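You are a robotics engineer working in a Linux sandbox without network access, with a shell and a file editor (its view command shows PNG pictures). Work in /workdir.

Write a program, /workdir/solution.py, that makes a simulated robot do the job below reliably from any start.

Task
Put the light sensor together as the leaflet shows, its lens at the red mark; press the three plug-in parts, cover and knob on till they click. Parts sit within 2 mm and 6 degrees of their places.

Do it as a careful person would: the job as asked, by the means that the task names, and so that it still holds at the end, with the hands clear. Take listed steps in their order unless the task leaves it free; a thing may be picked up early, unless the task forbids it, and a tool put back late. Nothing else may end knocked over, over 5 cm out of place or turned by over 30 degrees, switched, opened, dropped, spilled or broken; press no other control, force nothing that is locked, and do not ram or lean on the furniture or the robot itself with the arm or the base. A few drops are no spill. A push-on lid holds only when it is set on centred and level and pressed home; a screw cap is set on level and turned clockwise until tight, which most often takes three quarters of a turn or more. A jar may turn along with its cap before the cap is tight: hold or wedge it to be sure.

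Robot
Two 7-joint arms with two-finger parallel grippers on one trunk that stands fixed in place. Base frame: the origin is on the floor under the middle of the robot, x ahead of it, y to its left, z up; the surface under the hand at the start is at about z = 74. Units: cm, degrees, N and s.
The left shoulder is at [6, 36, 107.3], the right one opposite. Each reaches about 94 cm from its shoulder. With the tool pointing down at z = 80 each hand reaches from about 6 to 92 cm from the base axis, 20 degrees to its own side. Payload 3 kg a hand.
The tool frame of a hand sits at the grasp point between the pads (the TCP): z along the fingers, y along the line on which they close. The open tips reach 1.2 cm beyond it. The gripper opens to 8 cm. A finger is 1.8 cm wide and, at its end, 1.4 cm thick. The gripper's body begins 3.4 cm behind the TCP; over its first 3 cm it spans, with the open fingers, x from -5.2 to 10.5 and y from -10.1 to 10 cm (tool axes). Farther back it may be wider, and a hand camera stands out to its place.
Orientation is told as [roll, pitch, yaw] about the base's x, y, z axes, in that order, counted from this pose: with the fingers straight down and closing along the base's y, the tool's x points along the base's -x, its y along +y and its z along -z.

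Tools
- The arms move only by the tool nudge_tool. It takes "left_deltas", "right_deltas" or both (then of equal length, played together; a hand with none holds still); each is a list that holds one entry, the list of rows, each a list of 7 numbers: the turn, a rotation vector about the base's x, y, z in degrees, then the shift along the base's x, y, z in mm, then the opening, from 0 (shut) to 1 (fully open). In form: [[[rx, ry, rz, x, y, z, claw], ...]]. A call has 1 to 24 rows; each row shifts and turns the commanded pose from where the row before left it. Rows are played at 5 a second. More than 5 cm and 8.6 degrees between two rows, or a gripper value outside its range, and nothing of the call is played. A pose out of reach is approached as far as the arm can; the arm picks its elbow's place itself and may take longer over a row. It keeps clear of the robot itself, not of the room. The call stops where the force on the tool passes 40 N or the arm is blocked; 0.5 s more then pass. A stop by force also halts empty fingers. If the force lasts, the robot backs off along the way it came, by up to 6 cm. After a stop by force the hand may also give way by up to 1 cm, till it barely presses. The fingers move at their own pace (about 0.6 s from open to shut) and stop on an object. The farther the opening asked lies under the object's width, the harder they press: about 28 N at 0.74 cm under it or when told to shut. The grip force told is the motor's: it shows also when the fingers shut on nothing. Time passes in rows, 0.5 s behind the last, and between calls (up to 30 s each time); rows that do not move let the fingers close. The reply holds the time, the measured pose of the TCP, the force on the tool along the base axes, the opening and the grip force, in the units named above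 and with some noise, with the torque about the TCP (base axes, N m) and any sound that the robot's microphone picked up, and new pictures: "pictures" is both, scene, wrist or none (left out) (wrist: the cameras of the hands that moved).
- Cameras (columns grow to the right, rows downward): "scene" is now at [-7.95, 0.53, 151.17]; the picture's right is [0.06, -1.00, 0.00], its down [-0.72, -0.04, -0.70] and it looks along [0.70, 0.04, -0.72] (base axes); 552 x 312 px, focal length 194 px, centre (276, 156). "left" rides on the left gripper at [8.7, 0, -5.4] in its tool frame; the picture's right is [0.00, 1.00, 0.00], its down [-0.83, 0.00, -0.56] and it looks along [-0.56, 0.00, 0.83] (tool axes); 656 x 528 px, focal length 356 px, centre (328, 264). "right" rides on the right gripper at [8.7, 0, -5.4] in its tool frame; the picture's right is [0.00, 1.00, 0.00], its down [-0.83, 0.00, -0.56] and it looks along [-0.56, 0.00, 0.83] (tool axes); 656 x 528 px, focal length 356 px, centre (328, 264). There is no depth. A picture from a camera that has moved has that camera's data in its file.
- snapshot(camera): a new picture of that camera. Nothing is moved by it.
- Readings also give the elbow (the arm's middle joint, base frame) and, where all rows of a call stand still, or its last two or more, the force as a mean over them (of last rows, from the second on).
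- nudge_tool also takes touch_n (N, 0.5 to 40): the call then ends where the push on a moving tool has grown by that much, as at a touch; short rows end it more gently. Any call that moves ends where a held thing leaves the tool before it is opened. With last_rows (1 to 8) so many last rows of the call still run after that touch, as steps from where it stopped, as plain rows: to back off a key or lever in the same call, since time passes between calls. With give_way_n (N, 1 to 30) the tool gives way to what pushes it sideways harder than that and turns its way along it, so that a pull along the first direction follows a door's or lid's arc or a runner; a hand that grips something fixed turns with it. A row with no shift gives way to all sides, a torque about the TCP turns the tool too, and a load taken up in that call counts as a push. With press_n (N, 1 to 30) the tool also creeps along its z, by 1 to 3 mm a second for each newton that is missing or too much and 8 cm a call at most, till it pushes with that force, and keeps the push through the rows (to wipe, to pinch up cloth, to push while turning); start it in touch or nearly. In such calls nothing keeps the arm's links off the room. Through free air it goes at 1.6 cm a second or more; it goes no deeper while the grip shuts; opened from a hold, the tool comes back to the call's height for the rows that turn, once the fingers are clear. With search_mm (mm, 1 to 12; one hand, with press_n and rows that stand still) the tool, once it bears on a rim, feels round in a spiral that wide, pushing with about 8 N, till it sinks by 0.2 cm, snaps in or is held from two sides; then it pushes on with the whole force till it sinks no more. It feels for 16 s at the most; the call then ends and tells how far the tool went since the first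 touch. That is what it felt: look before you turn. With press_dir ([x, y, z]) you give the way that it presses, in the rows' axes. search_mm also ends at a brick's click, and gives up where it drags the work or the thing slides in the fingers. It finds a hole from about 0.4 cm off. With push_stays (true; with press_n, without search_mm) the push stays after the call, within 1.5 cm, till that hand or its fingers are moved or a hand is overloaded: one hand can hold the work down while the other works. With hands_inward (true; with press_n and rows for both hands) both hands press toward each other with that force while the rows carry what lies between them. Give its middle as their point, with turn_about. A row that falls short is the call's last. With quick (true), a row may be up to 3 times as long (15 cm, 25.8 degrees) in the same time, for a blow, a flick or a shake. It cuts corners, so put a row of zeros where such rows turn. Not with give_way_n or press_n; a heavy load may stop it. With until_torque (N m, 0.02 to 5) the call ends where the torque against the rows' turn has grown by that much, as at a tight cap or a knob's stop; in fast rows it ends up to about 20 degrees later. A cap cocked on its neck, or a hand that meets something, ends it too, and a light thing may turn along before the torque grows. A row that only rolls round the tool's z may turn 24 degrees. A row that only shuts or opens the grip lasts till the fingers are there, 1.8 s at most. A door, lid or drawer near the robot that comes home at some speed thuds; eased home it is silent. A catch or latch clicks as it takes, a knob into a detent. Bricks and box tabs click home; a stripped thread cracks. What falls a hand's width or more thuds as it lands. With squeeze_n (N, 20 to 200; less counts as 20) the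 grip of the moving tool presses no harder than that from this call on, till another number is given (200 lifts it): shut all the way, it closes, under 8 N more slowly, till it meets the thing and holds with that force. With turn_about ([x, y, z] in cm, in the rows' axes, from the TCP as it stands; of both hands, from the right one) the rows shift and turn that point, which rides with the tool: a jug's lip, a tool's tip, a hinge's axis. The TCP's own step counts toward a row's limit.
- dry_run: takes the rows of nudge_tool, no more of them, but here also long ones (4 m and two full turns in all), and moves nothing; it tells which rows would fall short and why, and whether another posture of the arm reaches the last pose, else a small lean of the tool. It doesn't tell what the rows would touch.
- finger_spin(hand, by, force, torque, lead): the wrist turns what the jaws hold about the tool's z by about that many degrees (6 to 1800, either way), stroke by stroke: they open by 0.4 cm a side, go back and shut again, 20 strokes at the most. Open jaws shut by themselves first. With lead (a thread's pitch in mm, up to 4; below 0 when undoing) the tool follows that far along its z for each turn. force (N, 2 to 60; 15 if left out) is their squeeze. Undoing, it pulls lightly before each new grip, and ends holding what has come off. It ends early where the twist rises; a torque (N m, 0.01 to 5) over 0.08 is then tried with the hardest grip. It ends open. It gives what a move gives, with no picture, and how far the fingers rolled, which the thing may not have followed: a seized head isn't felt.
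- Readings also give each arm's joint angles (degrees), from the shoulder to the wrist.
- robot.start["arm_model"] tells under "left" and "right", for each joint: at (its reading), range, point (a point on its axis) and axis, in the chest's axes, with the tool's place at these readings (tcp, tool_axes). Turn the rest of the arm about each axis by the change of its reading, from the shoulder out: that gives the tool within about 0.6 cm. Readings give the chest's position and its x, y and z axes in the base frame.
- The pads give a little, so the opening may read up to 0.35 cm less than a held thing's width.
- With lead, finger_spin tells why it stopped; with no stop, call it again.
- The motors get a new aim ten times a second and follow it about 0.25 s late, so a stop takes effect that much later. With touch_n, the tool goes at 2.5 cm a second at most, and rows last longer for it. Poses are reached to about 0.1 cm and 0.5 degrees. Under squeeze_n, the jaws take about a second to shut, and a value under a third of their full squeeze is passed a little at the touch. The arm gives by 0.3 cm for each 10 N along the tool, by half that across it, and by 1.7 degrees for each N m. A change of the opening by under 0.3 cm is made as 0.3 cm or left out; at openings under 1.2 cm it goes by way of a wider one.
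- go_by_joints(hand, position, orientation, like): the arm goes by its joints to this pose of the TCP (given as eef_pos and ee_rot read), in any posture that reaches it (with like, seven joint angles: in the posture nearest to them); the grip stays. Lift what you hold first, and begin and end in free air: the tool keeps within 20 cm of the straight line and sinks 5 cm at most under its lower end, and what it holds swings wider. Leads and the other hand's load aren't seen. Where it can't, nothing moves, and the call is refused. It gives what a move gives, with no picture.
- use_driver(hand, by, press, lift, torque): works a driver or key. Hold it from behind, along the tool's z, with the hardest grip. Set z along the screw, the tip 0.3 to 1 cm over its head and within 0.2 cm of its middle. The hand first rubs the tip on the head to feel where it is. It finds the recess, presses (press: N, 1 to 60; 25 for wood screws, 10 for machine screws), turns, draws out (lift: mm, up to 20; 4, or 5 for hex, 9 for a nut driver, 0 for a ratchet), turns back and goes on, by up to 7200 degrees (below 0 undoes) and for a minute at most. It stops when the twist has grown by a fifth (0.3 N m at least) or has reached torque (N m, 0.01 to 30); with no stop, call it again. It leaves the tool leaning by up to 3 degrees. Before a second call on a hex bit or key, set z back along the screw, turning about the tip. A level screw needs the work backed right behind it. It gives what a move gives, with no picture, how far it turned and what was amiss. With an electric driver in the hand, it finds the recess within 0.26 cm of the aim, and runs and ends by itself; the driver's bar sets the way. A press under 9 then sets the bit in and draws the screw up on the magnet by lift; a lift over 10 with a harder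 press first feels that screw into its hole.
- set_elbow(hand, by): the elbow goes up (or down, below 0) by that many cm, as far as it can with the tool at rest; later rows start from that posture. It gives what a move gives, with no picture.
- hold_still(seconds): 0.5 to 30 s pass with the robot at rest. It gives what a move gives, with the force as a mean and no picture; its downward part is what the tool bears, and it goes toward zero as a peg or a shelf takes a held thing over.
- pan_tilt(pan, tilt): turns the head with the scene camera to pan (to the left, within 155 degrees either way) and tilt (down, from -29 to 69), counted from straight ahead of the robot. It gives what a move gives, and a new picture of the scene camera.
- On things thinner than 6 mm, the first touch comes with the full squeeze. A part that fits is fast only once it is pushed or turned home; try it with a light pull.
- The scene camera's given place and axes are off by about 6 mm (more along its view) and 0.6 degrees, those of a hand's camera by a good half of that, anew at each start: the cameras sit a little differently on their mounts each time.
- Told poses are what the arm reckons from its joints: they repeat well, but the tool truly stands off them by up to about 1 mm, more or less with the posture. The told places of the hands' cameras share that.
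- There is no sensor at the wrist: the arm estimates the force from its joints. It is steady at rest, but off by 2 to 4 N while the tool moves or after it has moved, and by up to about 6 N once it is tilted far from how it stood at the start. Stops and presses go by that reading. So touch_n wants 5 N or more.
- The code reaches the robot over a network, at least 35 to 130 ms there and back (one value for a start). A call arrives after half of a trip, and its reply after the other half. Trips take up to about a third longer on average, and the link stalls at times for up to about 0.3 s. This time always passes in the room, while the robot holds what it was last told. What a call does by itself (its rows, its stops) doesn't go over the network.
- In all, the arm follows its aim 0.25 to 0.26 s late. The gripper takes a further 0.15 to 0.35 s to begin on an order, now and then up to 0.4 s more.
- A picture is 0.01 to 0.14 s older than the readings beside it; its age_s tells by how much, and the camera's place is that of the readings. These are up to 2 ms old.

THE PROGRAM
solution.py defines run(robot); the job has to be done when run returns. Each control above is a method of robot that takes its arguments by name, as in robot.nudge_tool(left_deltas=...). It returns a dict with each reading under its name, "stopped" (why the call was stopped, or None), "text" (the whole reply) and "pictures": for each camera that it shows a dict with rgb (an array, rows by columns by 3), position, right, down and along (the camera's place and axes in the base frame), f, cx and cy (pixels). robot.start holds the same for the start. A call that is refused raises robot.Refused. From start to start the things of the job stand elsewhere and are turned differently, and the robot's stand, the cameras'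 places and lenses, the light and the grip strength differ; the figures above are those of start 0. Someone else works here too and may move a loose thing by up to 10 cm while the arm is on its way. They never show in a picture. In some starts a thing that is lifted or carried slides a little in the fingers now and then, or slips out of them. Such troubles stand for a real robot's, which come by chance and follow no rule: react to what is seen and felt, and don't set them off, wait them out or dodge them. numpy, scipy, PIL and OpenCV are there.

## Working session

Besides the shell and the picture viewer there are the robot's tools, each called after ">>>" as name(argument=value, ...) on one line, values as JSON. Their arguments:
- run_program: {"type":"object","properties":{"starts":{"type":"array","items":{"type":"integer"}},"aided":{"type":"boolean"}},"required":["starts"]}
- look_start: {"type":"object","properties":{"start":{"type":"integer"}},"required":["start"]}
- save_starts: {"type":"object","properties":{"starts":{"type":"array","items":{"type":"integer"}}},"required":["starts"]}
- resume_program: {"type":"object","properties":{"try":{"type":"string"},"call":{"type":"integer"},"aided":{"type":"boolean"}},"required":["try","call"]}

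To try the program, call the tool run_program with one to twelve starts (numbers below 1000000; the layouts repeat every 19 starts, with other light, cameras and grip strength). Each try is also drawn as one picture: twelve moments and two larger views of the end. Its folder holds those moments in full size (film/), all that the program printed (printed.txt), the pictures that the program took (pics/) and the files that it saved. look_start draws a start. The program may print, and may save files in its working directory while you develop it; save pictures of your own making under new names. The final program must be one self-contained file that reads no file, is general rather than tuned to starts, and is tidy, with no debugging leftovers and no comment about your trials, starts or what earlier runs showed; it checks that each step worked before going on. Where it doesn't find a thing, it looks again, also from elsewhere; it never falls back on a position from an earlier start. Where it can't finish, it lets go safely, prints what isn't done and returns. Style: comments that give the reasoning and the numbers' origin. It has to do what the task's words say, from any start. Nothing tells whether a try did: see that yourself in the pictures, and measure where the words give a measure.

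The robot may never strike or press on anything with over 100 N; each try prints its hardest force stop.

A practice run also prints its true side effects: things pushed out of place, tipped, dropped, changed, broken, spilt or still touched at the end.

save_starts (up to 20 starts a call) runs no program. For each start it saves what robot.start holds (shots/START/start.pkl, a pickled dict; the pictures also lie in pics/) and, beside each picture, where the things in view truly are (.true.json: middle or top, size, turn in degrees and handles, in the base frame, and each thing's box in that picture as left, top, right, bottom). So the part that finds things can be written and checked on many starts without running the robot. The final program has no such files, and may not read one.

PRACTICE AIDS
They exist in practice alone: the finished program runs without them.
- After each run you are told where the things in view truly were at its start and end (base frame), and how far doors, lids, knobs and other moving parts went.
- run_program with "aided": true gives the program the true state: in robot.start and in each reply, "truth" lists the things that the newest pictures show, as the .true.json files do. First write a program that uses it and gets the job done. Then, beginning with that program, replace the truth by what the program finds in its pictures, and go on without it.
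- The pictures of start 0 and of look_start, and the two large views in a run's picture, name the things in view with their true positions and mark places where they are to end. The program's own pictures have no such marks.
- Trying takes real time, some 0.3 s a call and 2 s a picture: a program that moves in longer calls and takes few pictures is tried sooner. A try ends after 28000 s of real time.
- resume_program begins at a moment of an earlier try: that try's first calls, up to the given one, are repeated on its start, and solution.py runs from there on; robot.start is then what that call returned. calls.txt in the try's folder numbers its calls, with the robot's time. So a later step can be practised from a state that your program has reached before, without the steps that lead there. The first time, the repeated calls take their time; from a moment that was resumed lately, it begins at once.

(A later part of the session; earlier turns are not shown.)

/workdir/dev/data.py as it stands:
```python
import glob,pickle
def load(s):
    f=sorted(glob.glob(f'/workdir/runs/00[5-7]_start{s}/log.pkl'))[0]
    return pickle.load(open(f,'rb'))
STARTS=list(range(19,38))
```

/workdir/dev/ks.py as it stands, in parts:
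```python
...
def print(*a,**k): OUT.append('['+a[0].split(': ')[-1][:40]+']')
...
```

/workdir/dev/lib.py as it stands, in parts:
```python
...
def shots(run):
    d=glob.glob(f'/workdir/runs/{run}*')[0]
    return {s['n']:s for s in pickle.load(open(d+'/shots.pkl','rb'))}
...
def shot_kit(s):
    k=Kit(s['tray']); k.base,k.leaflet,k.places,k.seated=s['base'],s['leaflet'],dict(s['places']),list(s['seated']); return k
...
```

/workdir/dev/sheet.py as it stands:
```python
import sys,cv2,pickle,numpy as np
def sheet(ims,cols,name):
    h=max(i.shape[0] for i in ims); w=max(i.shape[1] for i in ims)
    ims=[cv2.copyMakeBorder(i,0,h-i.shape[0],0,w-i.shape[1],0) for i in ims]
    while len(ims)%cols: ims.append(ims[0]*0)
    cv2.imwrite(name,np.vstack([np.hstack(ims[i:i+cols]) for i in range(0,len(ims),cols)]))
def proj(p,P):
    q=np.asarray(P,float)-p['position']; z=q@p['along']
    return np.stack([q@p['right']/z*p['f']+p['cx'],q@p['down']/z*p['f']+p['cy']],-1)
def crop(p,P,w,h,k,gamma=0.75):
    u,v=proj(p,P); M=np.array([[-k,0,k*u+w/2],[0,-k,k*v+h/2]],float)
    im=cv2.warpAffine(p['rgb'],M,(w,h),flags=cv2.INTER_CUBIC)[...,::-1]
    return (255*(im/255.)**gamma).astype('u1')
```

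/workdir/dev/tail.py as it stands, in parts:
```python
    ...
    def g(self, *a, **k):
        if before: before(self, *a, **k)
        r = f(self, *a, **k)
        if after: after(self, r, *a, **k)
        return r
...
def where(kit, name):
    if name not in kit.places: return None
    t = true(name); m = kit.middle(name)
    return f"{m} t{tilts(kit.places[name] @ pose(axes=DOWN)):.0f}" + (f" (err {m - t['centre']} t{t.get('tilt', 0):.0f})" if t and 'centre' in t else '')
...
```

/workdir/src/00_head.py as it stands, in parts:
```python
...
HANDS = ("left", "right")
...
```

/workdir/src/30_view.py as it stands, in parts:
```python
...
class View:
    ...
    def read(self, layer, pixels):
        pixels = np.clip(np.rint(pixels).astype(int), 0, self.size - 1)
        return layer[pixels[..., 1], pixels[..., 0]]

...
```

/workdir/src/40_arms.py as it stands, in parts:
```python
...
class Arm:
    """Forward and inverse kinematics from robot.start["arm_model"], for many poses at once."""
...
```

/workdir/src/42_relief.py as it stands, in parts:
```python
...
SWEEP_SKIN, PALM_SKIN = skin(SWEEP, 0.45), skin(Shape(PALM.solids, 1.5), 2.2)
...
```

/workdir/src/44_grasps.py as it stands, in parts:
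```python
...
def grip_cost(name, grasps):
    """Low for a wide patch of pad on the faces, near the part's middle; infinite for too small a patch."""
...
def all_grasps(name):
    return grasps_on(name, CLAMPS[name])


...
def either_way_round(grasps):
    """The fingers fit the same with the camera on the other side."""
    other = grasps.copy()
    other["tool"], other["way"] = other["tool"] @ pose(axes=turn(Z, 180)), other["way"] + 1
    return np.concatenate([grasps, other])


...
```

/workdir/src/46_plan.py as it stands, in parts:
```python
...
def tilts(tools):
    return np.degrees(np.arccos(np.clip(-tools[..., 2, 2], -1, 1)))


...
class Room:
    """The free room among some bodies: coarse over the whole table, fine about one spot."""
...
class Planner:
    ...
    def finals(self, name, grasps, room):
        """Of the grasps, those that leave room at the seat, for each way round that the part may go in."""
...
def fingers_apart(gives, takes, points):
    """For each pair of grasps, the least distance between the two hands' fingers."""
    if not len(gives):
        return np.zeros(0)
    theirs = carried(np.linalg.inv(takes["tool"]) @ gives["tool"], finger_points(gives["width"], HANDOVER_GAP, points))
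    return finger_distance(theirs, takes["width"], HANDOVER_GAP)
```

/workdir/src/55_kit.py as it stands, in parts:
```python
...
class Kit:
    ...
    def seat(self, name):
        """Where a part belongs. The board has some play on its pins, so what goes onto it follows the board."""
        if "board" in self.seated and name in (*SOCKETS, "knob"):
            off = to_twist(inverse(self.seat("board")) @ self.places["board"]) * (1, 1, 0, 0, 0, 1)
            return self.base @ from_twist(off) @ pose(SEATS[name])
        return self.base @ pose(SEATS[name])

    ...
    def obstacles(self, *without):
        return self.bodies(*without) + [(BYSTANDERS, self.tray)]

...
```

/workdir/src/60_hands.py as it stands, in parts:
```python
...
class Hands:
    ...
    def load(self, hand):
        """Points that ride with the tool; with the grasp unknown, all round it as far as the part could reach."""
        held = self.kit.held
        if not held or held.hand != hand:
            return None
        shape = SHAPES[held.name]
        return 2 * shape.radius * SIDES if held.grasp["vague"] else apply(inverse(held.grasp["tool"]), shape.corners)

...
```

```bash
cd /workdir; awk '$1>=40 && $1<=602' runs/018_start54/log.txt | grep -v '  probe\|  grip\|  onto' | cut -c1-150 | head -120
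```

```text
 43 refit board True [73.5  16.59 77.75] t0 (err [-0.    0.09  0.05] t0) 0.68/0.61/1.00 0.45/0.42/0.50 
 43 route board 0.26 left x1.4 c0.10 g0.50 s0.00 > x1.4 c0.10 g0.35 s0.00 t0
 43 PICK board left
 53   hold board [ 0.04 -0.01 -0.02 -0.04  0.44 -0.12] c0.09 1.33 err [-0.02 -0.01 -0.01]
 53 route board 0.49 left x1.4 c0.09 g0.50 s0.00 > x1.4 c0.09 g0.35 s0.00 t0
 53 INSERT
 56   hold board [ 0.12  0.   -1.01  0.12 -5.62 -0.03] c0.22 1.29 err [ 0.06 -0.43  0.3 ]
 57 !! board: the left hand fell short of its aim
 58   hold board [-0.02  0.   -0.44  0.67 -0.85  0.54] c0.70 1.36 err [-0.02 -0.53 -0.17]
 58 route board 1.58 left x1.4 c0.70 g0.50 s0.00 > x1.4 c0.70 g0.35 s0.00 t6
 58 INSERT
 60 !! board: the left hand fell short of its aim
 61   hold board [ 0.17  0.01 -0.11  0.55 -8.99 -0.03] c1.60 1.33 err [-0.05 -0.55 -0.22]
 61 PUT_DOWN
 76 refit board True [51.28  5.12 76.12] t0 (err [-0.12  0.12  0.02] t0) 0.65/0.65/1.00 0.46/0.47/0.51 
 76 route board 0.27 right x1.4 c0.10 g0.50 s0.00 > x1.4 c0.10 g0.35 s0.00 t0
 76 PICK board right
 93   hold board [-0.03  0.    0.05 -0.08  0.24 -0.04] c0.10 1.33 err [-0.08  0.07 -0.02]
 93 route board 0.26 right x1.4 c0.10 g0.50 s0.00 > x1.4 c0.10 g0.35 s0.00 t0
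 93 INSERT
 95   CALL nudge_tool stopped in row 7 (right hand): the held thing left the tool; the commanded pose is now the measured one []
 95 !! board: stopped in row 7 (right hand): the held thing left the tool; the commanded pose is now the measured one
105 refit board False [64.23  4.36 77.82] t0 (err [ 5.93 -0.24  0.92] t0) -0.20/0.21/-1.00 -0.25/0.21/-1.23 
105 find board [58.25  4.62 76.93] t0 (err [-0.05  0.02  0.03] t0) 0.68/0.74/1.00 0.39/0.52/0.46
105 !! board: the board isn't where it was thought to be
114 refit board True [58.26  4.61 76.93] t0 (err [-0.04  0.01  0.03] t0) 0.66/0.70/1.00 0.42/0.49/0.52 
114 route board 0.30 left y1.4 c0.12 g0.50 s0.00 > y1.4 c0.12 g0.35 s0.00 t0
114 PICK board left
126   hold board [-0.03  0.    0.16  0.21 -0.13  0.22] c0.12 1.33 err [-0.06  0.06  0.05]
126 route board 0.28 left y1.4 c0.12 g0.50 s0.00 > y1.4 c0.12 g0.35 s0.00 t0
126 INSERT
129   hold board [-0.01  0.   -0.    0.22  0.13  0.16] c0.12 1.33 err [ 0.05  0.11 -0.01]
137   hold board [-0.03 -0.    0.03  0.19 -0.02  0.06] c0.11 1.33 err [0.02 0.08 0.04]
154 refit board True [68.98  4.05 77.73] t0 (err [-0.02  0.05  0.03] t0) edges 0.68/0.54 [0.03 0.01 0.21]
154 INSTALL relay
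166 refit relay True [66.55 -6.91 75.56] t90 (err [-0.05 -0.01  0.06] t90) 0.70/0.80/1.00 0.27/0.49/0.28 
166 route relay 2.11 left y2.0 c0.19 g0.35 s0.22 > x1.5 c0.27 g0.35 s0.00 t15 H
166 PICK relay left
179   hold relay [-0.   -0.    0.02  0.02  0.04 -0.2 ] c0.19 1.93 err [-0.06  0.04 -0.  ]
179 route relay 1.83 left y2.0 c0.19 g0.35 s0.22 > x1.5 c0.27 g0.35 s0.00 t15 H
179 HAND_OVER
182   hold relay [-0.   -0.01 -0.   -0.05 -0.7  -0.19] c0.19 1.93 err [-0.02  0.12  0.03]
205   hold relay [-0.02 -0.    0.02 -0.12  0.52  0.09] c0.24 1.4 err [-0.05 -0.05  0.05]
205 route relay 0.46 right x1.5 c0.24 g0.35 s0.00 > x1.5 c0.24 g0.35 s0.00 t14
205 INSERT
209   hold relay [-0.01  0.    0.02 -0.04 -0.53  0.  ] c0.23 1.4 err [-0.02  0.04 -0.  ]
215   hold relay [-0.   -0.    0.01 -0.04 -0.2   0.03] c0.23 1.4 err [-0.05  0.08  0.04]
222   CALL nudge_tool  ['heard: snap']
223   push right way 0.17 True moved [ 0.05  0.02 -0.14] maxF 19.4 [-0.6, -2.1, 6.2]
236 refit relay True [69.04  6.56 76.96] t1 (err [-0.06  0.06 -0.04] t0) edges 0.87/0.74 [0.07 0.02 0.59]
236 INSTALL fuse
245 refit fuse True [73.8  -2.76 75.08] t90 (err [-0.    0.04 -0.02] t90) 0.83/0.67/1.00 0.41/0.41/0.37 
245 route fuse None
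245 LAY_OUT fuse
245 PICK fuse right
262   hold fuse [-0.01  0.02  0.05  0.88  0.68 -0.24] c0.98 1.78 err [-0.05 -0.02  0.06]
262 PUT_DOWN
276 refit fuse True [62.72 -6.14 75.07] t90 (err [ 0.02  0.06 -0.03] t90) 0.84/0.84/1.00 0.39/0.59/0.38 
276 route fuse 4.27 left x1.9 c1.63 g0.50 s0.14 > x1.9 c0.57 g0.35 s0.00 t15 H
276 PICK fuse left
295   hold fuse [-0.01 -0.01  0.08 -0.24  0.52  0.04] c1.28 1.78 err [-0.05  0.05 -0.03]
295 route fuse None
295 PUT_DOWN
309 refit fuse True [62.78 -6.23 75.06] t90 (err [-0.02 -0.03 -0.04] t90) 0.79/0.76/1.00 0.39/0.55/0.37 
309 route fuse 4.29 left x1.9 c1.65 g0.50 s0.15 > x1.9 c0.57 g0.35 s0.00 t15 H
309 PICK fuse left
324   hold fuse [ 0.01 -0.02  0.18 -0.69 -0.06  0.22] c0.96 1.82 err [-0.06  0.06  0.01]
324 route fuse None
324 PUT_DOWN
338 refit fuse True [62.71 -6.14 75.06] t90 (err [-0.09  0.06 -0.04] t90) 0.81/0.79/1.00 0.39/0.56/0.36 
338 route fuse 4.29 left x1.9 c1.65 g0.50 s0.15 > x1.9 c0.57 g0.35 s0.00 t15 H
338 PICK fuse left
354   hold fuse [-0.02 -0.01  0.12 -0.59  0.58  0.25] c1.14 1.78 err [-0.12  0.03 -0.05]
354 route fuse None
354 PUT_DOWN
368 refit fuse True [62.84 -6.23 75.06] t90 (err [-0.06 -0.03 -0.04] t90) 0.82/0.76/1.00 0.38/0.52/0.35 
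368 route fuse 4.29 left x1.9 c1.65 g0.50 s0.15 > x1.9 c0.57 g0.35 s0.00 t15 H
368 PICK fuse left
384   hold fuse [-0.03 -0.02  0.15 -0.69  1.36  0.23] c1.24 1.82 err [-0.12  0.   -0.  ]
384 route fuse None
384 PUT_DOWN
398 refit fuse True [62.79 -6.2  75.07] t90 (err [-0.01  0.   -0.03] t90) 0.87/0.66/1.00 0.39/0.51/0.39 
398 route fuse 4.26 left x1.9 c1.63 g0.50 s0.14 > x1.9 c0.57 g0.35 s0.00 t15 H
398 PICK fuse left
413   hold fuse [-0.01 -0.02  0.16 -0.65  0.6   0.18] c1.29 1.82 err [-0.05  0.   -0.  ]
413 route fuse None
413 PUT_DOWN
427 refit fuse True [62.74 -6.2  75.06] t90 (err [-0.06  0.   -0.04] t90) 0.81/0.79/1.00 0.39/0.53/0.35 
427 route fuse 4.31 left x1.9 c1.67 g0.50 s0.00 > x1.9 c0.57 g0.35 s0.00 t15 H
427 PICK fuse left
443   hold fuse [ 0.01 -0.02  0.17 -1.01 -0.73  0.43] c0.97 1.78 err [-0.09  0.04 -0.05]
443 route fuse None
443 PUT_DOWN
457 refit fuse True [62.85 -6.13 75.06] t90 (err [-0.05 -0.03 -0.04] t90) 0.82/0.77/1.00 0.38/0.53/0.35 
457 route fuse 4.29 left x1.9 c1.65 g0.50 s0.15 > x1.9 c0.57 g0.35 s0.00 t15 H
457 PICK fuse left
468   hold fuse [-0.04 -0.01  0.11  0.2   2.23 -0.39] c1.29 1.82 err [-0.1   0.06 -0.01]
468 route fuse None
468 PUT_DOWN
482 refit fuse True [62.76 -6.23 75.07] t90 (err [-0.04 -0.03 -0.03] t90) 0.86/0.66/1.00 0.39/0.51/0.39 
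482 route fuse 4.27 left x1.9 c1.64 g0.50 s0.14 > x1.9 c0.57 g0.35 s0.00 t15 H
482 PICK fuse left
497   hold fuse [-0.01 -0.01  0.12 -0.33  1.22  0.09] c1.41 1.78 err [-0.05 -0.02 -0.01]
497 route fuse 4.02 left x1.9 c1.41 g0.50 s0.14 > x1.9 c0.57 g0.35 s0.00 t15 H
497 HAND_OVER
500   hold fuse [ 0.   -0.01  0.   -0.25 -0.17  0.02] c1.39 1.78 err [-0.06  0.04  0.01]
522   hold fuse [ 0.01 -0.   -0.01 -0.06 -0.6   0.04] c0.58 1.82 err [-0.04 -0.05  0.01]
522 route fuse 0.82 right x1.9 c0.58 g0.35 s0.00 > x1.9 c0.58 g0.35 s0.00 t16
522 INSERT
525   hold fuse [-0.03 -0.   -0.   -0.05  1.03  0.07] c0.58 1.82 err [-0.05  0.02  0.03]
531   hold fuse [ 0.01 -0.    0.    0.   -1.    0.01] c0.58 1.82 err [-0.04  0.    0.03]
547   hold fuse [ 0.04 -0.    0.02  0.01 -2.79  0.01] c0.57 1.82 err [-0.05 -0.07 -0.01]
561   CALL nudge_tool  ['heard: snap']
562   push right way 0.16 True moved [ 0.03  0.08 -0.2 ] maxF 16.9 [0.1, -2.2, 2.6]
574 refit fuse True [68.99  2.49 76.78] t0 (err [-0.01 -0.01 -0.02] t0) edges 0.59/0.74 [0.   0.04 0.38]
574 INSTALL plug
584 refit plug True [81.24  0.72 74.94] t78 (err [0.04 0.02 0.04] t78) 0.78/0.67/1.00 0.43/0.54/0.50 
584 route plug None
584 LAY_OUT plug
584 PICK plug left
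```

```bash
cd /workdir; cat src/25_hand.py src/44_grasps.py; awk '$1>=225 && $1<=900' runs/018_start51/log.txt | grep  'route\|hold\|!!\|refit' | cut -c1-130 | head -70
```

```text
# The hand in its tool's axes, from the task's figures and from pictures of it.
DOWN = np.diag([-1.0, 1.0, -1.0])  # the tool's axes at roll, pitch, yaw = 0
CAMERA = pose((8.66, 0, -5.34), np.column_stack([Y, unit(np.array([-0.827, 0, -0.562])),
                                                 unit(np.array([-0.562, 0, 0.827]))]))
TIP, PAD_BACK, PAD_HALF = 1.2, -0.61, 0.88  # where a pad ends and begins along z; half its width


def finger_solids():
    """One finger, with y counted outward from its pad's face."""
    def piece(levels, stuff):
        return Solid([(s * half, y, z) for z, half, inner, outer in levels for s in SIGNS for y in (inner, outer)], stuff)
    return [piece([(TIP, 0.6, 0, 1.4), (0.97, PAD_HALF, 0, 1.45), (PAD_BACK, PAD_HALF, 0, 1.45)], "dark"),
            piece([(PAD_BACK, 0.93, 0.8, 1.55), (-1.7, 1.0, 1.4, 2.25), (-3.4, 1.05, 1.4, 2.6)], "grey")]


FINGER = Shape(finger_solids(), 0.2)
PALM = Shape([box(2.1, 10.3, (-12, -3.4), "grey"), box((-5.25, -2), 1.8, (-9, -4.5), "dark"),
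              box((-7.5, 0), 7.5, (-16, -10.5), "grey"), rod(Z, (0, 0, 0), [(4.5, -20), (4.5, -10)], "grey", 12),
              box((2, 7), 0.6, (-10, -6.5), "dark"), box((7, 10.5), 1.4, (-8, -4.3), "dark")], 3)
# The lines on a finger that its own camera sees sharply, each from one end to the other.
FINGER_LINES = np.array([[(0.93, 0.15, -0.576), (0.93, 0.85, -0.576)], [(0.93, 0.94, -0.576), (0.893, 0.956, 0.97)],
                         [(0.893, 0.15, 0.97), (0.893, 1.45, 0.97)], [(0.93, 1.433, -0.576), (0.893, 1.449, 0.97)],
                         [(-0.85, 0.1, -0.576), (-0.85, 0.82, -0.576)], [(0.93, 0.82, -0.576), (-0.85, 0.82, -0.576)]])


def finger_poses(opening):
    return [pose(Y * opening / 2), pose(-Y * opening / 2, turn(Z, 180))]


def told_tool(reading, hand):
    axes = Rotation.from_euler("xyz", reading[hand + "_ee_rot"], degrees=True).as_matrix()
    return pose(reading[hand + "_eef_pos"], axes @ DOWN)


# --------------------------------------------------------------------------
# Grasps. A clamp is a pair of opposite faces; a grasp is a pose of the tool
# on it, in the part's own axes.
# --------------------------------------------------------------------------

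def flats(middle, half, closings):
    """The clamps of a box: their axes (y across the two faces) and their half sizes along these."""
    turns = [tool_axes(Z if name != "z" else X, np.eye(3)["xyz".index(name)]) for name in closings]
    return [(pose(middle, axes), np.abs(axes.T) @ half) for axes in turns]


def rounds(middle, axis, radius, half_length, step):
    """The clamps of a cylinder. It touches along a line, which counts as 0.6 cm wide so that it lies well on the pad."""
    return [(pose(middle, turn(axis, angle) @ tool_axes(axis, X)), np.array([0.3, radius, half_length]))
            for angle in range(0, 180, step)]


def plug_in_clamps(name):
    body, foot = (solid.corners.max(0) for solid in SHAPES[name].solids[:2])
    return (flats((0, 0, (body[2] + foot[2]) / 2), body - Z * (body[2] + foot[2]) / 2, "xy")
            + flats((0, 0, 0.36), foot - Z * 0.36, "xy") + flats((0, 0, body[2] / 2), (*foot[:2] - 0.05, body[2] / 2), "z"))


PLATE_CLAMPS = flats((0, 0, 1.77), (1.94, 0.15, 1.69), "xy") + flats((0, 0, 1.73), (1.9, 0.12, 1.73), "z")
CLAMPS = {
    "board": flats((0, 0, 1.26), (0.7, 0.7, 1.1), "xy") + flats((0, 0, 0.08), (2.2, 4.3, 0.08), "x"),
    **{name: plug_in_clamps(name) for name in SOCKETS},
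    "lens panel": PLATE_CLAMPS + rounds(BOSS + 0.43 * Y, Y, 1.12, 0.28, 15),
    "socket panel": PLATE_CLAMPS + rounds(BOSS - 0.95 * Y, Y, 0.61, 0.5, 30) + flats(BOSS - 0.65 * Y, (0.4, 0.8, 0.4), "y"),
    "cover": flats((0, 0, 1.335), (2.6, 5.5, 1.335), "x") + [flats((s * 2.3, 0, 1.335), (0.3, 5.5, 1.335), "z")[0] for s in SIGNS],
    "knob": rounds((0, 0, 0.6), Z, 0.81, 0.6, 15) + flats((0, 0, 0.655), (0.55, 0.55, 0.655), "z"),
}
# `way` numbers the tool's orientations; `gap` is how far each finger opens beyond the width;
# `twin` says which of TWINS the part is seated as; `short` how far the hand has to stop short of its aim;
# `vague` that the part may sit anyhow between the fingers.
GRASP = np.dtype([("tool", float, (4, 4)), ("clamp", float, (4, 4)), ("half", float, 3), ("width", float), ("way", int),
                  ("gap", float), ("twin", int), ("short", float), ("vague", bool), ("cost", float)])
# The part of a pad that is trusted to hold, in cells of 0.1 cm.
PAD = np.array([(x, 0, z) for x in np.arange(-0.75, 0.8, 0.1) for z in np.arange(TIP - 0.1, PAD_BACK + 0.08, -0.1)], np.float32)


def backed(tools, distances):
    """Tool poses drawn back along their own z."""
    tools = tools.copy()
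    tools[..., :3, 3] -= tools[..., :3, 2] * np.asarray(distances)[..., None]
    return tools


def grip_cost(name, grasps):
    """Low for a wide patch of pad on the faces, near the part's middle; infinite for too small a patch."""
    local = carried(np.linalg.inv(grasps["clamp"]) @ grasps["tool"], PAD)[..., ::2]
    cover = np.clip((grasps["half"][:, None, ::2] - np.abs(local)) / 0.1 + 0.5, 0, 1).prod(-1)
    area = cover.sum(1) * 0.01 + 1e-6
    patch = carried(grasps["tool"], (cover @ PAD * 0.01 / area[:, None])[:, None].astype(np.float32))[:, 0]
    lever = np.linalg.norm(patch - SHAPES[name].middle, axis=1)
    return np.where(area > 0.1, 0.2 / area + 0.02 * lever ** 2, np.inf), patch


def grasps_on(name, clamps):
    """Each clamp from every side, 15 degrees apart, at several depths and offsets, where the part itself leaves room."""
    shape, found = SHAPES[name], []
    points = np.vstack([shape.corners, shape.surface(max(0.2, shape.radius / 14))[0]]).astype(np.float32)
    for way, ((clamp, half), angle) in enumerate(itertools.product(clamps, range(0, 360, 15))):
        axes = turn(Y, angle)
        wide, _, deep = np.abs(axes.T) @ half
        places = [(aside, 0, depth - deep - TIP) for aside in np.linspace(-1, 1, 17) * (wide + 0.55)
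                  for depth in (0.45, 0.55, 0.65, 0.8, 1.0, 1.3, 1.65) if depth < 2 * deep + 0.5]
        grasps = np.zeros(len(places), GRASP)
        grasps["tool"] = clamp @ pose(axes=axes)
        grasps["tool"][:, :3, 3] += np.array(places) @ grasps["tool"][0, :3, :3].T
        grasps["clamp"], grasps["half"], grasps["width"], grasps["way"] = clamp, half, 2 * half[1], 2 * way
        local = apply(inverse(clamp @ pose(axes=axes)), points)
        beside = local[np.abs(local[:, 1]) > half[1] + 0.04]
        x, z = (beside[:, k] - np.array(places)[:, k:k + 1] for k in (0, 2))
        free = ~((np.abs(x) < PAD_HALF + 0.08) & (z < TIP + 0.1)).any(1)
        found.append(grasps[free & (local[:, 2].min() - np.array(places)[:, 2] > -3.1)])
    grasps = np.concatenate(found)
    grasps["cost"] = grip_cost(name, grasps)[0]
    return grasps[np.isfinite(grasps["cost"])]


@functools.cache
def all_grasps(name):
    return grasps_on(name, CLAMPS[name])


def pinches(name, place):
    """Grasps across the middle of a lying part at any angle to its faces; it turns as the fingers close."""
    clamps = []
    for yaw in range(0, 180, 10):
        axes = turn(Z, yaw)
        corners = apply(place, SHAPES[name].corners) @ axes
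        low, high = corners.min(0), corners.max(0)
        if high[1] - low[1] < 7:
            clamps.append((inverse(place) @ pose(axes @ (low + high) / 2, axes), np.r_[0.8, (high - low)[1:] / 2]))
    grasps = grasps_on(name, clamps)
    grasps["way"], grasps["vague"] = grasps["way"] + 2 * 24 * len(CLAMPS[name]), True
    return grasps[np.abs((np.linalg.inv(grasps["clamp"]) @ grasps["tool"] @ (0, 0, TIP / 2, 1))[:, 0]) < 0.45]


def either_way_round(grasps):
    """The fingers fit the same with the camera on the other side."""
    other = grasps.copy()
    other["tool"], other["way"] = other["tool"] @ pose(axes=turn(Z, 180)), other["way"] + 1
    return np.concatenate([grasps, other])


def cheapest(grasps, count):
    """The best so many for each way of the tool, best first."""
    grasps = grasps[np.isfinite(grasps["cost"])]
    grasps = grasps[np.argsort(grasps["cost"], kind="stable")]
    order = np.argsort(grasps["way"], kind="stable")
    ways = grasps["way"][order]
    return grasps[np.sort(order[np.arange(len(ways)) - np.searchsorted(ways, ways) < count])]
237 refit fuse True [58.12  8.81 74.26] t90 (err [ 0.02  0.11 -0.04] t90) 0.65/0.74/1.00 0.32/0.48/0.37 
237 route fuse 4.21 left x1.9 c1.61 g0.50 s0.13 > x1.9 c0.57 g0.35 s0.00 t15 H
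253   hold fuse [-0.   -0.    0.02 -0.13  0.8   0.03] c1.61 1.79 err [0.13 0.04 0.1 ]
253 route fuse None
267 refit fuse True [58.16  9.29 74.26] t90 (err [-0.04  0.09 -0.04] t90) 0.66/0.75/1.00 0.32/0.50/0.37 
267 route fuse 4.22 left x1.9 c1.62 g0.50 s0.14 > x1.9 c0.57 g0.35 s0.00 t15 H
278   hold fuse [-0.02 -0.    0.08  0.13  1.12 -0.11] c1.32 1.79 err [0.13 0.03 0.07]
278 route fuse None
292 refit fuse True [58.16  9.79 74.26] t90 (err [-0.04  0.09 -0.04] t90) 0.64/0.75/1.00 0.30/0.49/0.35 
292 route fuse 4.22 left x1.9 c1.62 g0.50 s0.14 > x1.9 c0.57 g0.35 s0.00 t15 H
308   hold fuse [-0.02 -0.    0.04 -0.16  0.91  0.09] c1.49 1.79 err [0.03 0.08 0.01]
308 route fuse None
322 refit fuse True [58.28 10.32 74.26] t90 (err [-0.02  0.12 -0.04] t90) 0.64/0.74/1.00 0.31/0.50/0.37 
322 route fuse 4.21 left x1.9 c1.61 g0.50 s0.14 > x1.9 c0.57 g0.35 s0.00 t15 H
336   hold fuse [-0.01 -0.   -0.03 -0.01  1.31 -0.  ] cinf 1.79 err [-0.03  0.03 -0.02]
336 route fuse 6.24 left x1.9 cinf g0.50 s0.14 > x1.9 c0.57 g0.35 s0.00 t15 H
339   hold fuse [-0.01 -0.01  0.01  0.01 -0.14 -0.1 ] c1.95 1.79 err [ 0.04 -0.1   0.01]
363   hold fuse [-0.03 -0.   -0.01  0.27 -0.19 -0.13] c0.64 1.8 err [-0.11  0.07 -0.02]
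363 route fuse 0.87 right x1.9 c0.64 g0.35 s0.00 > x1.9 c0.64 g0.35 s0.00 t15
366   hold fuse [-0.02 -0.    0.    0.27  0.62 -0.1 ] c0.64 1.8 err [-0.08  0.06 -0.01]
372   hold fuse [ 0.01 -0.01  0.01  0.24 -1.95 -0.13] c0.64 1.8 err [-0.    0.08  0.  ]
385   hold fuse [-0.03 -0.01  0.01  0.21  0.9  -0.13] c0.62 1.8 err [-0.05  0.06  0.  ]
407 refit fuse True [74.07 -2.48 76.75] t0 (err [-0.03  0.02 -0.05] t0) edges 0.54/0.59 [0.01 0.03 1.29]
416 refit plug True [ 76.06 -20.44  75.33] t90 (err [-0.04  0.06  0.03] t90) 0.77/0.64/1.00 0.41/0.44/0.42 
416 route plug 2.11 right x2.0 c0.51 g0.50 s0.20 > x2.0 c0.40 g0.35 s0.00 t15 H
431   hold plug [ 0.    0.01  0.05  0.53  0.1  -0.28] c0.49 1.96 err [-0.01 -0.02 -0.06]
431 route plug 2.06 right x2.0 c0.49 g0.50 s0.20 > x2.0 c0.40 g0.35 s0.00 t15 H
434   hold plug [ 0.03  0.   -0.    0.15 -1.14 -0.12] c0.52 1.96 err [-0.13  0.   -0.01]
460   hold plug [ 0.05 -0.   -0.01  0.04 -0.76 -0.1 ] c0.59 1.92 err [-0.01  0.13 -0.01]
460 route plug 0.84 left x2.0 c0.59 g0.35 s0.00 > x2.0 c0.59 g0.35 s0.00 t16
463   hold plug [ 0.03 -0.   -0.01  0.06 -0.69 -0.08] c0.60 1.92 err [-0.03  0.13  0.04]
471   hold plug [-0.   -0.01  0.01 -0.18  0.18  0.06] c0.59 1.92 err [-0.01  0.17  0.1 ]
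484   hold plug [ 0.01 -0.   -0.01 -0.03 -0.45 -0.04] c0.60 1.92 err [0.01 0.15 0.09]
514 refit plug True [73.98 -4.24 76.86] t0 (err [ 0.08  0.06 -0.04] t0) edges 0.88/0.69 [0.08 0.04 0.64]
529 refit lens panel True [78.62 20.01 76.52] t3 (err [0.12 0.21 0.02] t3) 0.65/0.78/1.00 0.65/0.65/0.89 
529 route lens panel 0.84 left y0.3 c0.40 g0.50 s0.00 > y0.3 c0.40 g0.35 s0.09 t15
545   hold lens panel [ 0.02 -0.01  0.   -0.09 -0.64 -0.01] c0.34 0.2 err [0.14 0.12 0.04]
545 route lens panel 0.72 left y0.3 c0.34 g0.50 s0.00 > y0.3 c0.34 g0.35 s0.16 t16
548   hold lens panel [-0.   -0.02  0.   -0.17 -0.07  0.13] c0.34 0.2 err [ 0.17  0.21 -0.05]
556   hold lens panel [-0.   -0.01  0.   -0.06  0.   -0.02] c0.34 0.2 err [ 0.21  0.13 -0.02]
579 refit lens panel True [74.06  4.44 76.84] t1 (err [0.06 0.24 0.04] t1) edges 0.16/0.68 [0.02 0.04 1.16]
591 refit socket panel True [71.2  12.66 75.72] t41 (err [0.1  0.06 0.02] t41) 0.84/0.68/1.00 0.77/0.73/0.94 FLIP 
591 route socket panel 1.12 left x3.9 c0.56 g0.50 s0.00 > x3.9 c0.56 g0.35 s1.44 t15
591 !! socket panel: the left arm can't reach there
603 refit socket panel True [71.21 12.67 75.73] t41 (err [0.11 0.07 0.03] t41) 0.76/0.73/1.00 0.70/0.76/0.90 FLIP 
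603 route socket panel 1.16 left x3.9 c0.52 g0.50 s0.00 > x3.9 c0.52 g0.35 s1.70 t30
614   hold socket panel [ 0.01 -0.    0.09  0.02  0.96 -0.12] c0.46 3.81 err [0.05 0.06 0.01]
614 route socket panel None
631 refit socket panel True [71.13 12.3  75.73] t41 (err [0.13 0.1  0.03] t41) 0.76/0.74/1.00 0.69/0.77/0.89 FLIP 
631 route socket panel 1.16 left x3.9 c0.52 g0.50 s0.00 > x3.9 c0.52 g0.35 s1.70 t30
647   hold socket panel [ 0.02 -0.    0.02  0.1  -0.4  -0.16] c0.52 3.81 err [0.1  0.05 0.01]
647 route socket panel None
664 refit socket panel True [71.   12.14 75.73] t41 (err [0.1  0.14 0.03] t41) 0.74/0.73/1.00 0.67/0.76/0.89 FLIP 
664 route socket panel 1.16 left x3.9 c0.52 g0.50 s0.00 > x3.9 c0.52 g0.35 s1.70 t30
677   hold socket panel [ 0.01 -0.01  0.01 -0.14 -1.14  0.  ] c0.56 3.81 err [0.05 0.14 0.02]
677 route socket panel None
694 refit socket panel True [71.07 11.79 75.73] t41 (err [0.07 0.09 0.03] t41) 0.73/0.73/1.00 0.69/0.75/0.93 FLIP 
694 route socket panel 1.16 left x3.9 c0.52 g0.50 s0.00 > x3.9 c0.52 g0.35 s1.70 t30
710   hold socket panel [ 0.02 -0.01 -0.03 -0.01 -1.42 -0.14] c0.52 3.81 err [0.1  0.1  0.03]
710 route socket panel None
727 refit socket panel True [71.08 11.53 75.73] t41 (err [0.08 0.13 0.03] t41) 0.67/0.65/1.00 0.64/0.71/0.95 FLIP 
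727 route socket panel 1.17 left x3.9 c0.52 g0.50 s0.00 > x3.9 c0.52 g0.35 s1.70 t30
743   hold socket panel [ 0.   -0.01  0.01  0.09  0.2  -0.15] c0.49 3.81 err [0.08 0.14 0.05]
743 route socket panel None
760 refit socket panel True [71.12 11.31 75.72] t41 (err [0.12 0.11 0.02] t41) 0.73/0.71/1.00 0.67/0.74/0.91 FLIP 
760 route socket panel 1.16 left x3.9 c0.52 g0.50 s0.00 > x3.9 c0.52 g0.35 s1.70 t30
776   hold socket panel [ 0.02 -0.    0.03  0.06 -0.07 -0.11] c0.54 3.81 err [0.04 0.06 0.  ]
776 route socket panel 1.16 left x3.9 c0.54 g0.50 s0.00 > x3.9 c0.54 g0.35 s1.65 t30
779   hold socket panel [ 0.   -0.   -0.    0.08  0.04 -0.14] c0.54 3.81 err [ 0.14  0.08 -0.05]
787   hold socket panel [ 0.02 -0.   -0.01  0.12 -1.02 -0.01] c0.55 3.81 err [0.12 0.17 0.03]
```

```bash
cd /workdir/dev; cat > /tmp/a.py <<'E'
exec(open('/workdir/dev/lib.py').read())
st=pickle.load(open('/workdir/shots/3/start.pkl','rb'))
for run,ns in (('018_start54',(295,324,443,497)),('018_start51',(253,278))):
    S=shots(run)
    for n in ns:
        s=S[n] if n in S else S[max(k for k in S if k<=n)]; kit=shot_kit(s); name,hand,g=s['held']; P=Planner(kit,{h:Arm(st,h) for h in HANDS})
        room=Room(kit,kit.obstacles(),kit.seat(name)[:3,3])
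        f=all_grasps(name); f=f[(tilts(kit.seat(name)@f['tool'])<35)]
        lev=np.linalg.norm(grip_cost(name,f)[1][:,:2],axis=1); f=f[lev<0.15+np.abs(f['clamp'][:,1,3])]
        f=P.finals(name,either_way_round(f),room); f=f[f['twin']==0]
        ap=fingers_apart(np.array([g]*len(f)),f,SWEEP_SKIN); ok=g['tool'][:3,2]@f['tool'][:,:3,2].T<0.3
        print(run,n,'give',g['tool'][:3,3],g['tool'][:3,2],len(f))
        o=np.argsort(-np.where(ok,ap,-9))[:8:2]
        for k in o: print('   ',f"ap {ap[k]:.2f} cost {f['cost'][k]:.2f} w{f['width'][k]:.1f} g{f['gap'][k]:.2f}",f['tool'][k][:3,3],f['tool'][k][:3,2])
E
python /tmp/a.py; cat ../src/42_relief.py | tail -45
```

```text
018_start54 295 give [ 0.008 -1.115  0.442] [-0.004  0.964 -0.267] 811
    ap 0.43 cost 1.90 w1.9 g0.35 [0.    0.953 2.488] [ 0.    -0.259 -0.966]
    ap 0.43 cost 1.50 w1.9 g0.35 [0.    0.837 2.519] [ 0.    -0.259 -0.966]
    ap 0.43 cost 1.38 w1.9 g0.35 [0.    0.721 2.55 ] [ 0.    -0.259 -0.966]
    ap 0.43 cost 1.38 w1.9 g0.35 [0.    0.605 2.581] [ 0.    -0.259 -0.966]
018_start54 324 give [ 0.018 -1.031  0.472] [-0.012  0.967 -0.254] 811
    ap 0.36 cost 1.38 w1.9 g0.35 [0.    0.257 2.674] [ 0.    -0.259 -0.966]
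    ap 0.36 cost 1.38 w1.9 g0.35 [0.    0.257 2.674] [ 0.    -0.259 -0.966]
    ap 0.36 cost 1.38 w1.9 g0.35 [0.    0.489 2.612] [ 0.    -0.259 -0.966]
    ap 0.36 cost 1.38 w1.9 g0.35 [0.    0.721 2.55 ] [ 0.    -0.259 -0.966]
018_start54 443 give [ 0.019 -1.015  0.453] [-0.017  0.969 -0.248] 811
    ap 0.36 cost 1.38 w1.9 g0.35 [0.    0.257 2.674] [ 0.    -0.259 -0.966]
    ap 0.36 cost 1.38 w1.9 g0.35 [0.    0.257 2.674] [ 0.    -0.259 -0.966]
    ap 0.36 cost 1.38 w1.9 g0.35 [0.    0.489 2.612] [ 0.    -0.259 -0.966]
    ap 0.36 cost 1.38 w1.9 g0.35 [0.    0.721 2.55 ] [ 0.    -0.259 -0.966]
018_start54 497 give [ 0.011 -1.123  0.424] [-0.006  0.96  -0.28 ] 811
    ap 0.45 cost 1.90 w1.9 g0.35 [0.    0.953 2.488] [ 0.    -0.259 -0.966]
    ap 0.45 cost 1.50 w1.9 g0.35 [0.    0.837 2.519] [ 0.    -0.259 -0.966]
    ap 0.45 cost 1.38 w1.9 g0.35 [0.    0.721 2.55 ] [ 0.    -0.259 -0.966]
    ap 0.45 cost 1.38 w1.9 g0.35 [0.    0.605 2.581] [ 0.    -0.259 -0.966]
018_start51 253 give [-0.003  1.209  0.473] [ 0.002 -0.963 -0.27 ] 751
    ap 0.43 cost 1.50 w1.9 g0.35 [ 0.    -0.837  2.519] [ 0.     0.259 -0.966]
    ap 0.43 cost 1.50 w1.9 g0.35 [ 0.    -0.837  2.519] [ 0.     0.259 -0.966]
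    ap 0.42 cost 1.38 w1.9 g0.35 [ 0.    -0.721  2.55 ] [ 0.     0.259 -0.966]
    ap 0.42 cost 1.38 w1.9 g0.35 [ 0.    -0.605  2.581] [ 0.     0.259 -0.966]
018_start51 278 give [ 0.    -1.16   0.498] [ 0.002  0.96  -0.281] 751
    ap 0.39 cost 1.90 w1.9 g0.35 [0.    0.953 2.488] [ 0.    -0.259 -0.966]
    ap 0.39 cost 1.90 w1.9 g0.35 [0.    0.953 2.488] [ 0.    -0.259 -0.966]
    ap 0.38 cost 1.38 w1.9 g0.35 [0.    0.605 2.581] [ 0.    -0.259 -0.966]
    ap 0.38 cost 1.38 w1.9 g0.35 [0.    0.605 2.581] [ 0.    -0.259 -0.966]
            size = 2 * int(round(margin / self.cell)) + 1
            self.maps[margin] = cv2.dilate(self.heights, cv2.getStructuringElement(cv2.MORPH_ELLIPSE, (size, size)))
        i, j = (np.clip(((points[..., k] - np.float32(self.corner[k])) / self.cell + 0.5).astype(np.int32),
                        0, self.count - 1) for k in (0, 1))
        return self.maps[margin].take(i * self.count + j)

    def lift(self, points, margin):
        """How far each set of points has to rise to be clear (below 0: how far it may sink)."""
        return (self.under(points, margin) - points[..., 2]).max(-1)


def skin(shape, spacing):
    """Points all over a shape, its corners first."""
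    return np.vstack([shape.corners, shape.edge_points, shape.surface(spacing)[0]]).astype(np.float32)


def carried(poses, points):
    """The same points, or a set of its own, for each of many poses."""
    poses = poses.astype(np.float32)
    return points @ poses[:, :3, :3].transpose(0, 2, 1) + poses[:, None, :3, 3]


# The room that a finger passes through on its way in along the tool's z, with y counted from the pad's face.
PAD_THICKNESS = 1.45
SWEEP = Shape([box(PAD_HALF, (0, PAD_THICKNESS), (PAD_BACK, TIP), "dark"),
               Solid([(s * half, y, z) for z, half, outer in ((PAD_BACK, 0.93, 1.55), (-1.7, 1.0, 2.25), (-3.4, 1.05, 2.6))
                      for s in SIGNS for y in (0, outer)], "grey")], 0.25)
SWEEP_SKIN, PALM_SKIN = skin(SWEEP, 0.45), skin(Shape(PALM.solids, 1.5), 2.2)


def finger_points(widths, gaps, points=SWEEP_SKIN):
    """For each width, points of the room that both fingers need to open from it by the gap on each side."""
    points = np.tile(points, (len(widths), 1, 1))
    points[..., 1] += np.c_[widths] / 2 + np.reshape(gaps, (-1, 1)) * np.minimum(points[..., 1] / PAD_THICKNESS, 1)
    return np.hstack([points, points * np.float32([1, -1, 1])])


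def finger_distance(points, widths, gaps):
    """How far the nearest of each set of points (in the tool's axes) lies from that room."""
    folded = points.copy()
    folded[..., 1] = np.abs(points[..., 1]) - np.c_[widths] / 2
    folded[..., 1] -= np.clip(folded[..., 1] - PAD_THICKNESS / 2, 0, np.reshape(gaps, (-1, 1)))
    folded = folded.reshape(-1, 3).T
    distances = [(s.planes[:, :3].astype(np.float32) @ folded + s.planes[:, 3:].astype(np.float32)).max(0) for s in SWEEP.solids]
    return np.minimum(*distances).reshape(points.shape[:2]).min(1)
```

```bash
cd /workdir/dev; cat v.py | head -30; python v.py 018_start54 z1 53 56 58 61
```

```text
# v.py RUN [zK] [r] [@part] n n n ... : overlays of logged pictures (n: the last picture up to that call); zoomed on the TCP or a part
from lib import *
S=shots(sys.argv[1]); ims=[]; k=1; raw=False; at=None
for a in sys.argv[2:]:
    if a[0]=='z': k=float(a[1:]); continue
    if a=='r': raw=not raw; continue
    if a[0]=='@': at=[n for n in list(TN)+['base'] if n.startswith(a[1:])][0] if a[1:] else None; continue
    n,_,back=a.partition('-'); keys=[x for x in S if x<=int(n)]
    for n in keys[-int(back or 1):]:
        s=S[n]; v=shot_view(s); b=shot_bodies(s,v)
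        c=None if k==1 else apply(v.tool,(0,0,1.5))
        if at: c=apply([p for sh,p in b if sh is SHAPES[at]][0],SHAPES[at].middle)
        im=overlay(v,[] if raw else b,c,w=560,h=440,k=k*(.85 if k==1 else 1),blinds=v.blinds(b),rad=.7 if k==1 else 1,gamma=.8)
        cv2.putText(im,str(n),(5,20),0,.7,(0,0,255),2); ims.append(im)
while len(ims)%3 and len(ims)>3: ims.append(ims[0]*0)
cv2.imwrite('/workdir/dev/o.png',np.vstack([np.hstack(ims[i:i+3]) for i in range(0,len(ims),3)]))
```

View /workdir/dev/o.png

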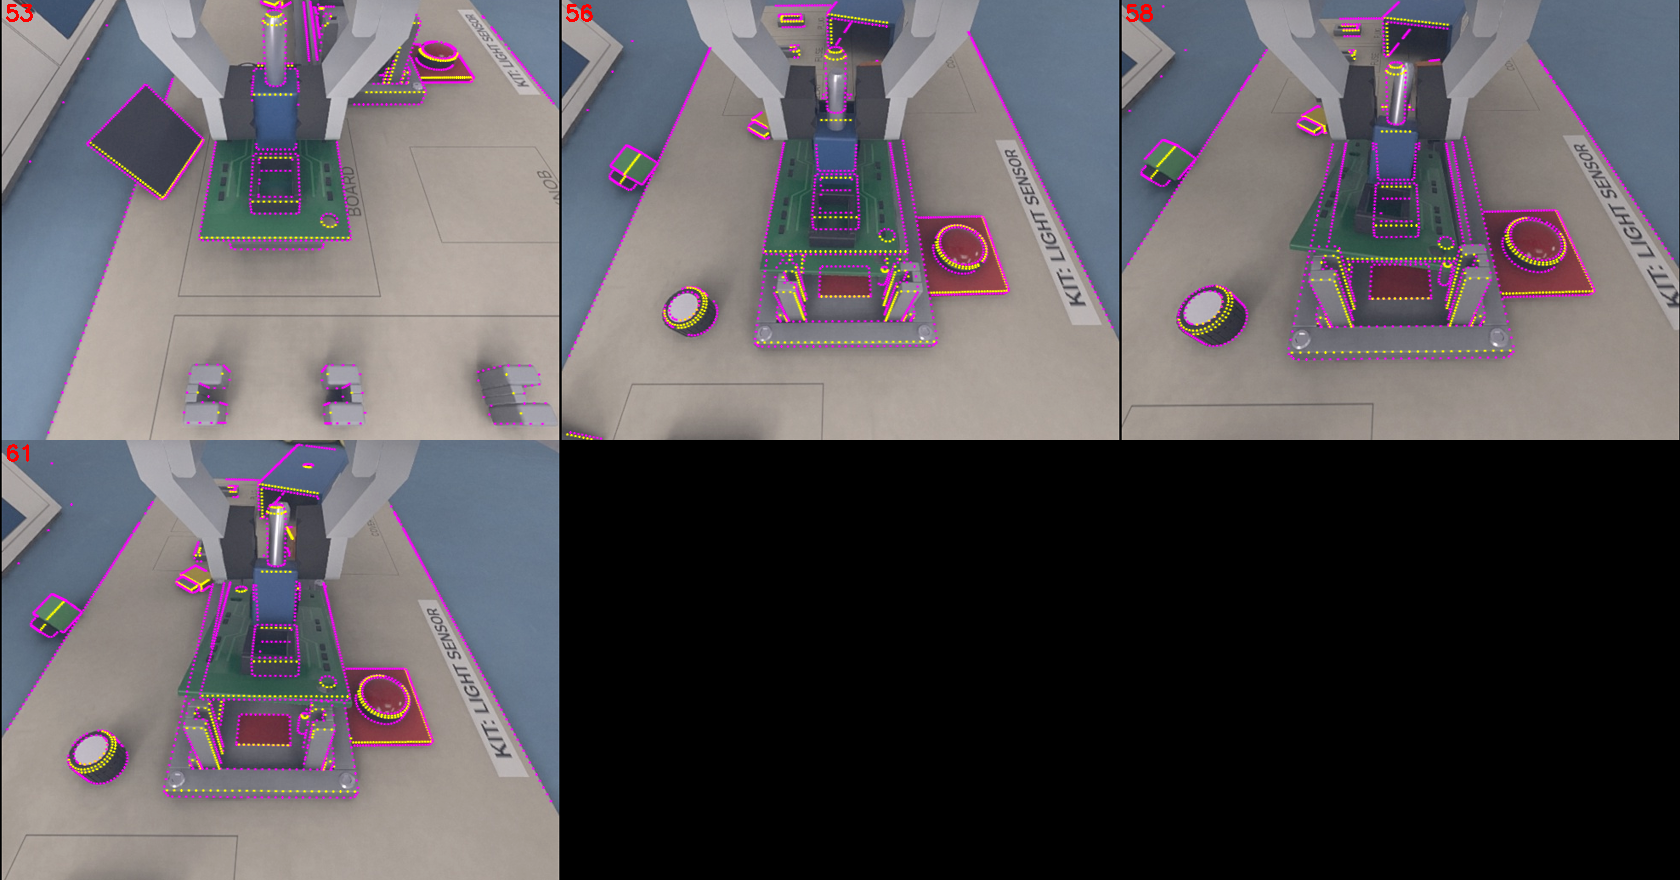

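```bash
cd /workdir; python - <<'E'
import glob,re,numpy as np
tot=0
for f in sorted(glob.glob('runs/01[68]_*/log.txt')):
    prev=None
    for l in open(f):
        m=re.match(r'\s*(\d+)\s+hold (.*?) \[(.*?)\] c(\S+) (\S+)(?: err \[(.*)\])?',l)
        if not m: continue
        tot+=1
        d=np.array(m[3].split(),float); e=np.array((m[6] or '0 0 0').split(),float)
        if np.linalg.norm(d[:3])>0.25 or np.linalg.norm(d[3:])>4 or np.linalg.norm(e)>0.33: print(f[5:16],m[1],m[2],d[[0,2,4]],m[4],'err',e)
print(tot)
E
grep -c 'left the tool' runs/01[68]_*/log.txt | tr '\n' ' '
```

```text
016_start40 64 board [ 0.   -0.46  0.09] 0.20 err [-0.    0.01 -0.07]
016_start40 434 plug [-0.01 -0.1  -5.36] 0.63 err [-0.02 -0.2  -0.02]
016_start44 294 fuse [ 0.08  0.03 -5.71] 0.44 err [ 0.09  0.25 -0.07]
016_start46 102 relay [  0.12  -0.08 -11.54] 0.15 err [-0.11  0.02 -0.18]
018_start49 532 lens panel [-0.11 -0.47 -1.74] 0.84 err [0.08 0.18 0.01]
018_start52 604 lens panel [-0.04 -0.25 -3.99] 0.69 err [ 0.04  0.15 -0.02]
018_start53 591 lens panel [ 0.52 -0.26 -2.12] inf err [-0.18  0.22 -0.32]
018_start53 622 lens panel [ 0.   -0.2  -4.92] 0.76 err [ 0.01  0.11 -0.08]
018_start54 56 board [ 0.12 -1.01 -5.62] 0.22 err [ 0.06 -0.43  0.3 ]
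018_start54 58 board [-0.02 -0.44 -0.85] 0.70 err [-0.02 -0.53 -0.17]
018_start54 61 board [ 0.17 -0.11 -8.99] 1.60 err [-0.05 -0.55 -0.22]
018_start55 228 fuse [-0.04 -0.03 -0.12] 0.71 err [-0.09 -0.36 -0.31]
018_start55 327 plug [ 0.    0.01 -0.27] 0.53 err [-0.21 -0.23 -0.26]
018_start55 423 lens panel [-0.02  0.01 -0.02] 0.73 err [-0.12 -0.35 -0.15]
753
runs/016_start38/log.txt:0 runs/016_start39/log.txt:0 runs/016_start40/log.txt:0 runs/016_start41/log.txt:0 runs/016_start42/log.txt:0 runs/016_start43/log.txt:0 runs/016_start44/log.txt:0 runs/016_start45/log.txt:0 runs/016_start46/log.txt:0 runs/016_start47/log.txt:0 runs/018_start48/log.txt:0 runs/018_start49/log.txt:0 runs/018_start50/log.txt:2 runs/018_start51/log.txt:0 runs/018_start52/log.txt:0 runs/018_start53/log.txt:2 runs/018_start54/log.txt:4 runs/018_start55/log.txt:0 runs/018_start56/log.txt:0 runs/018_start60/log.txt:2 
```

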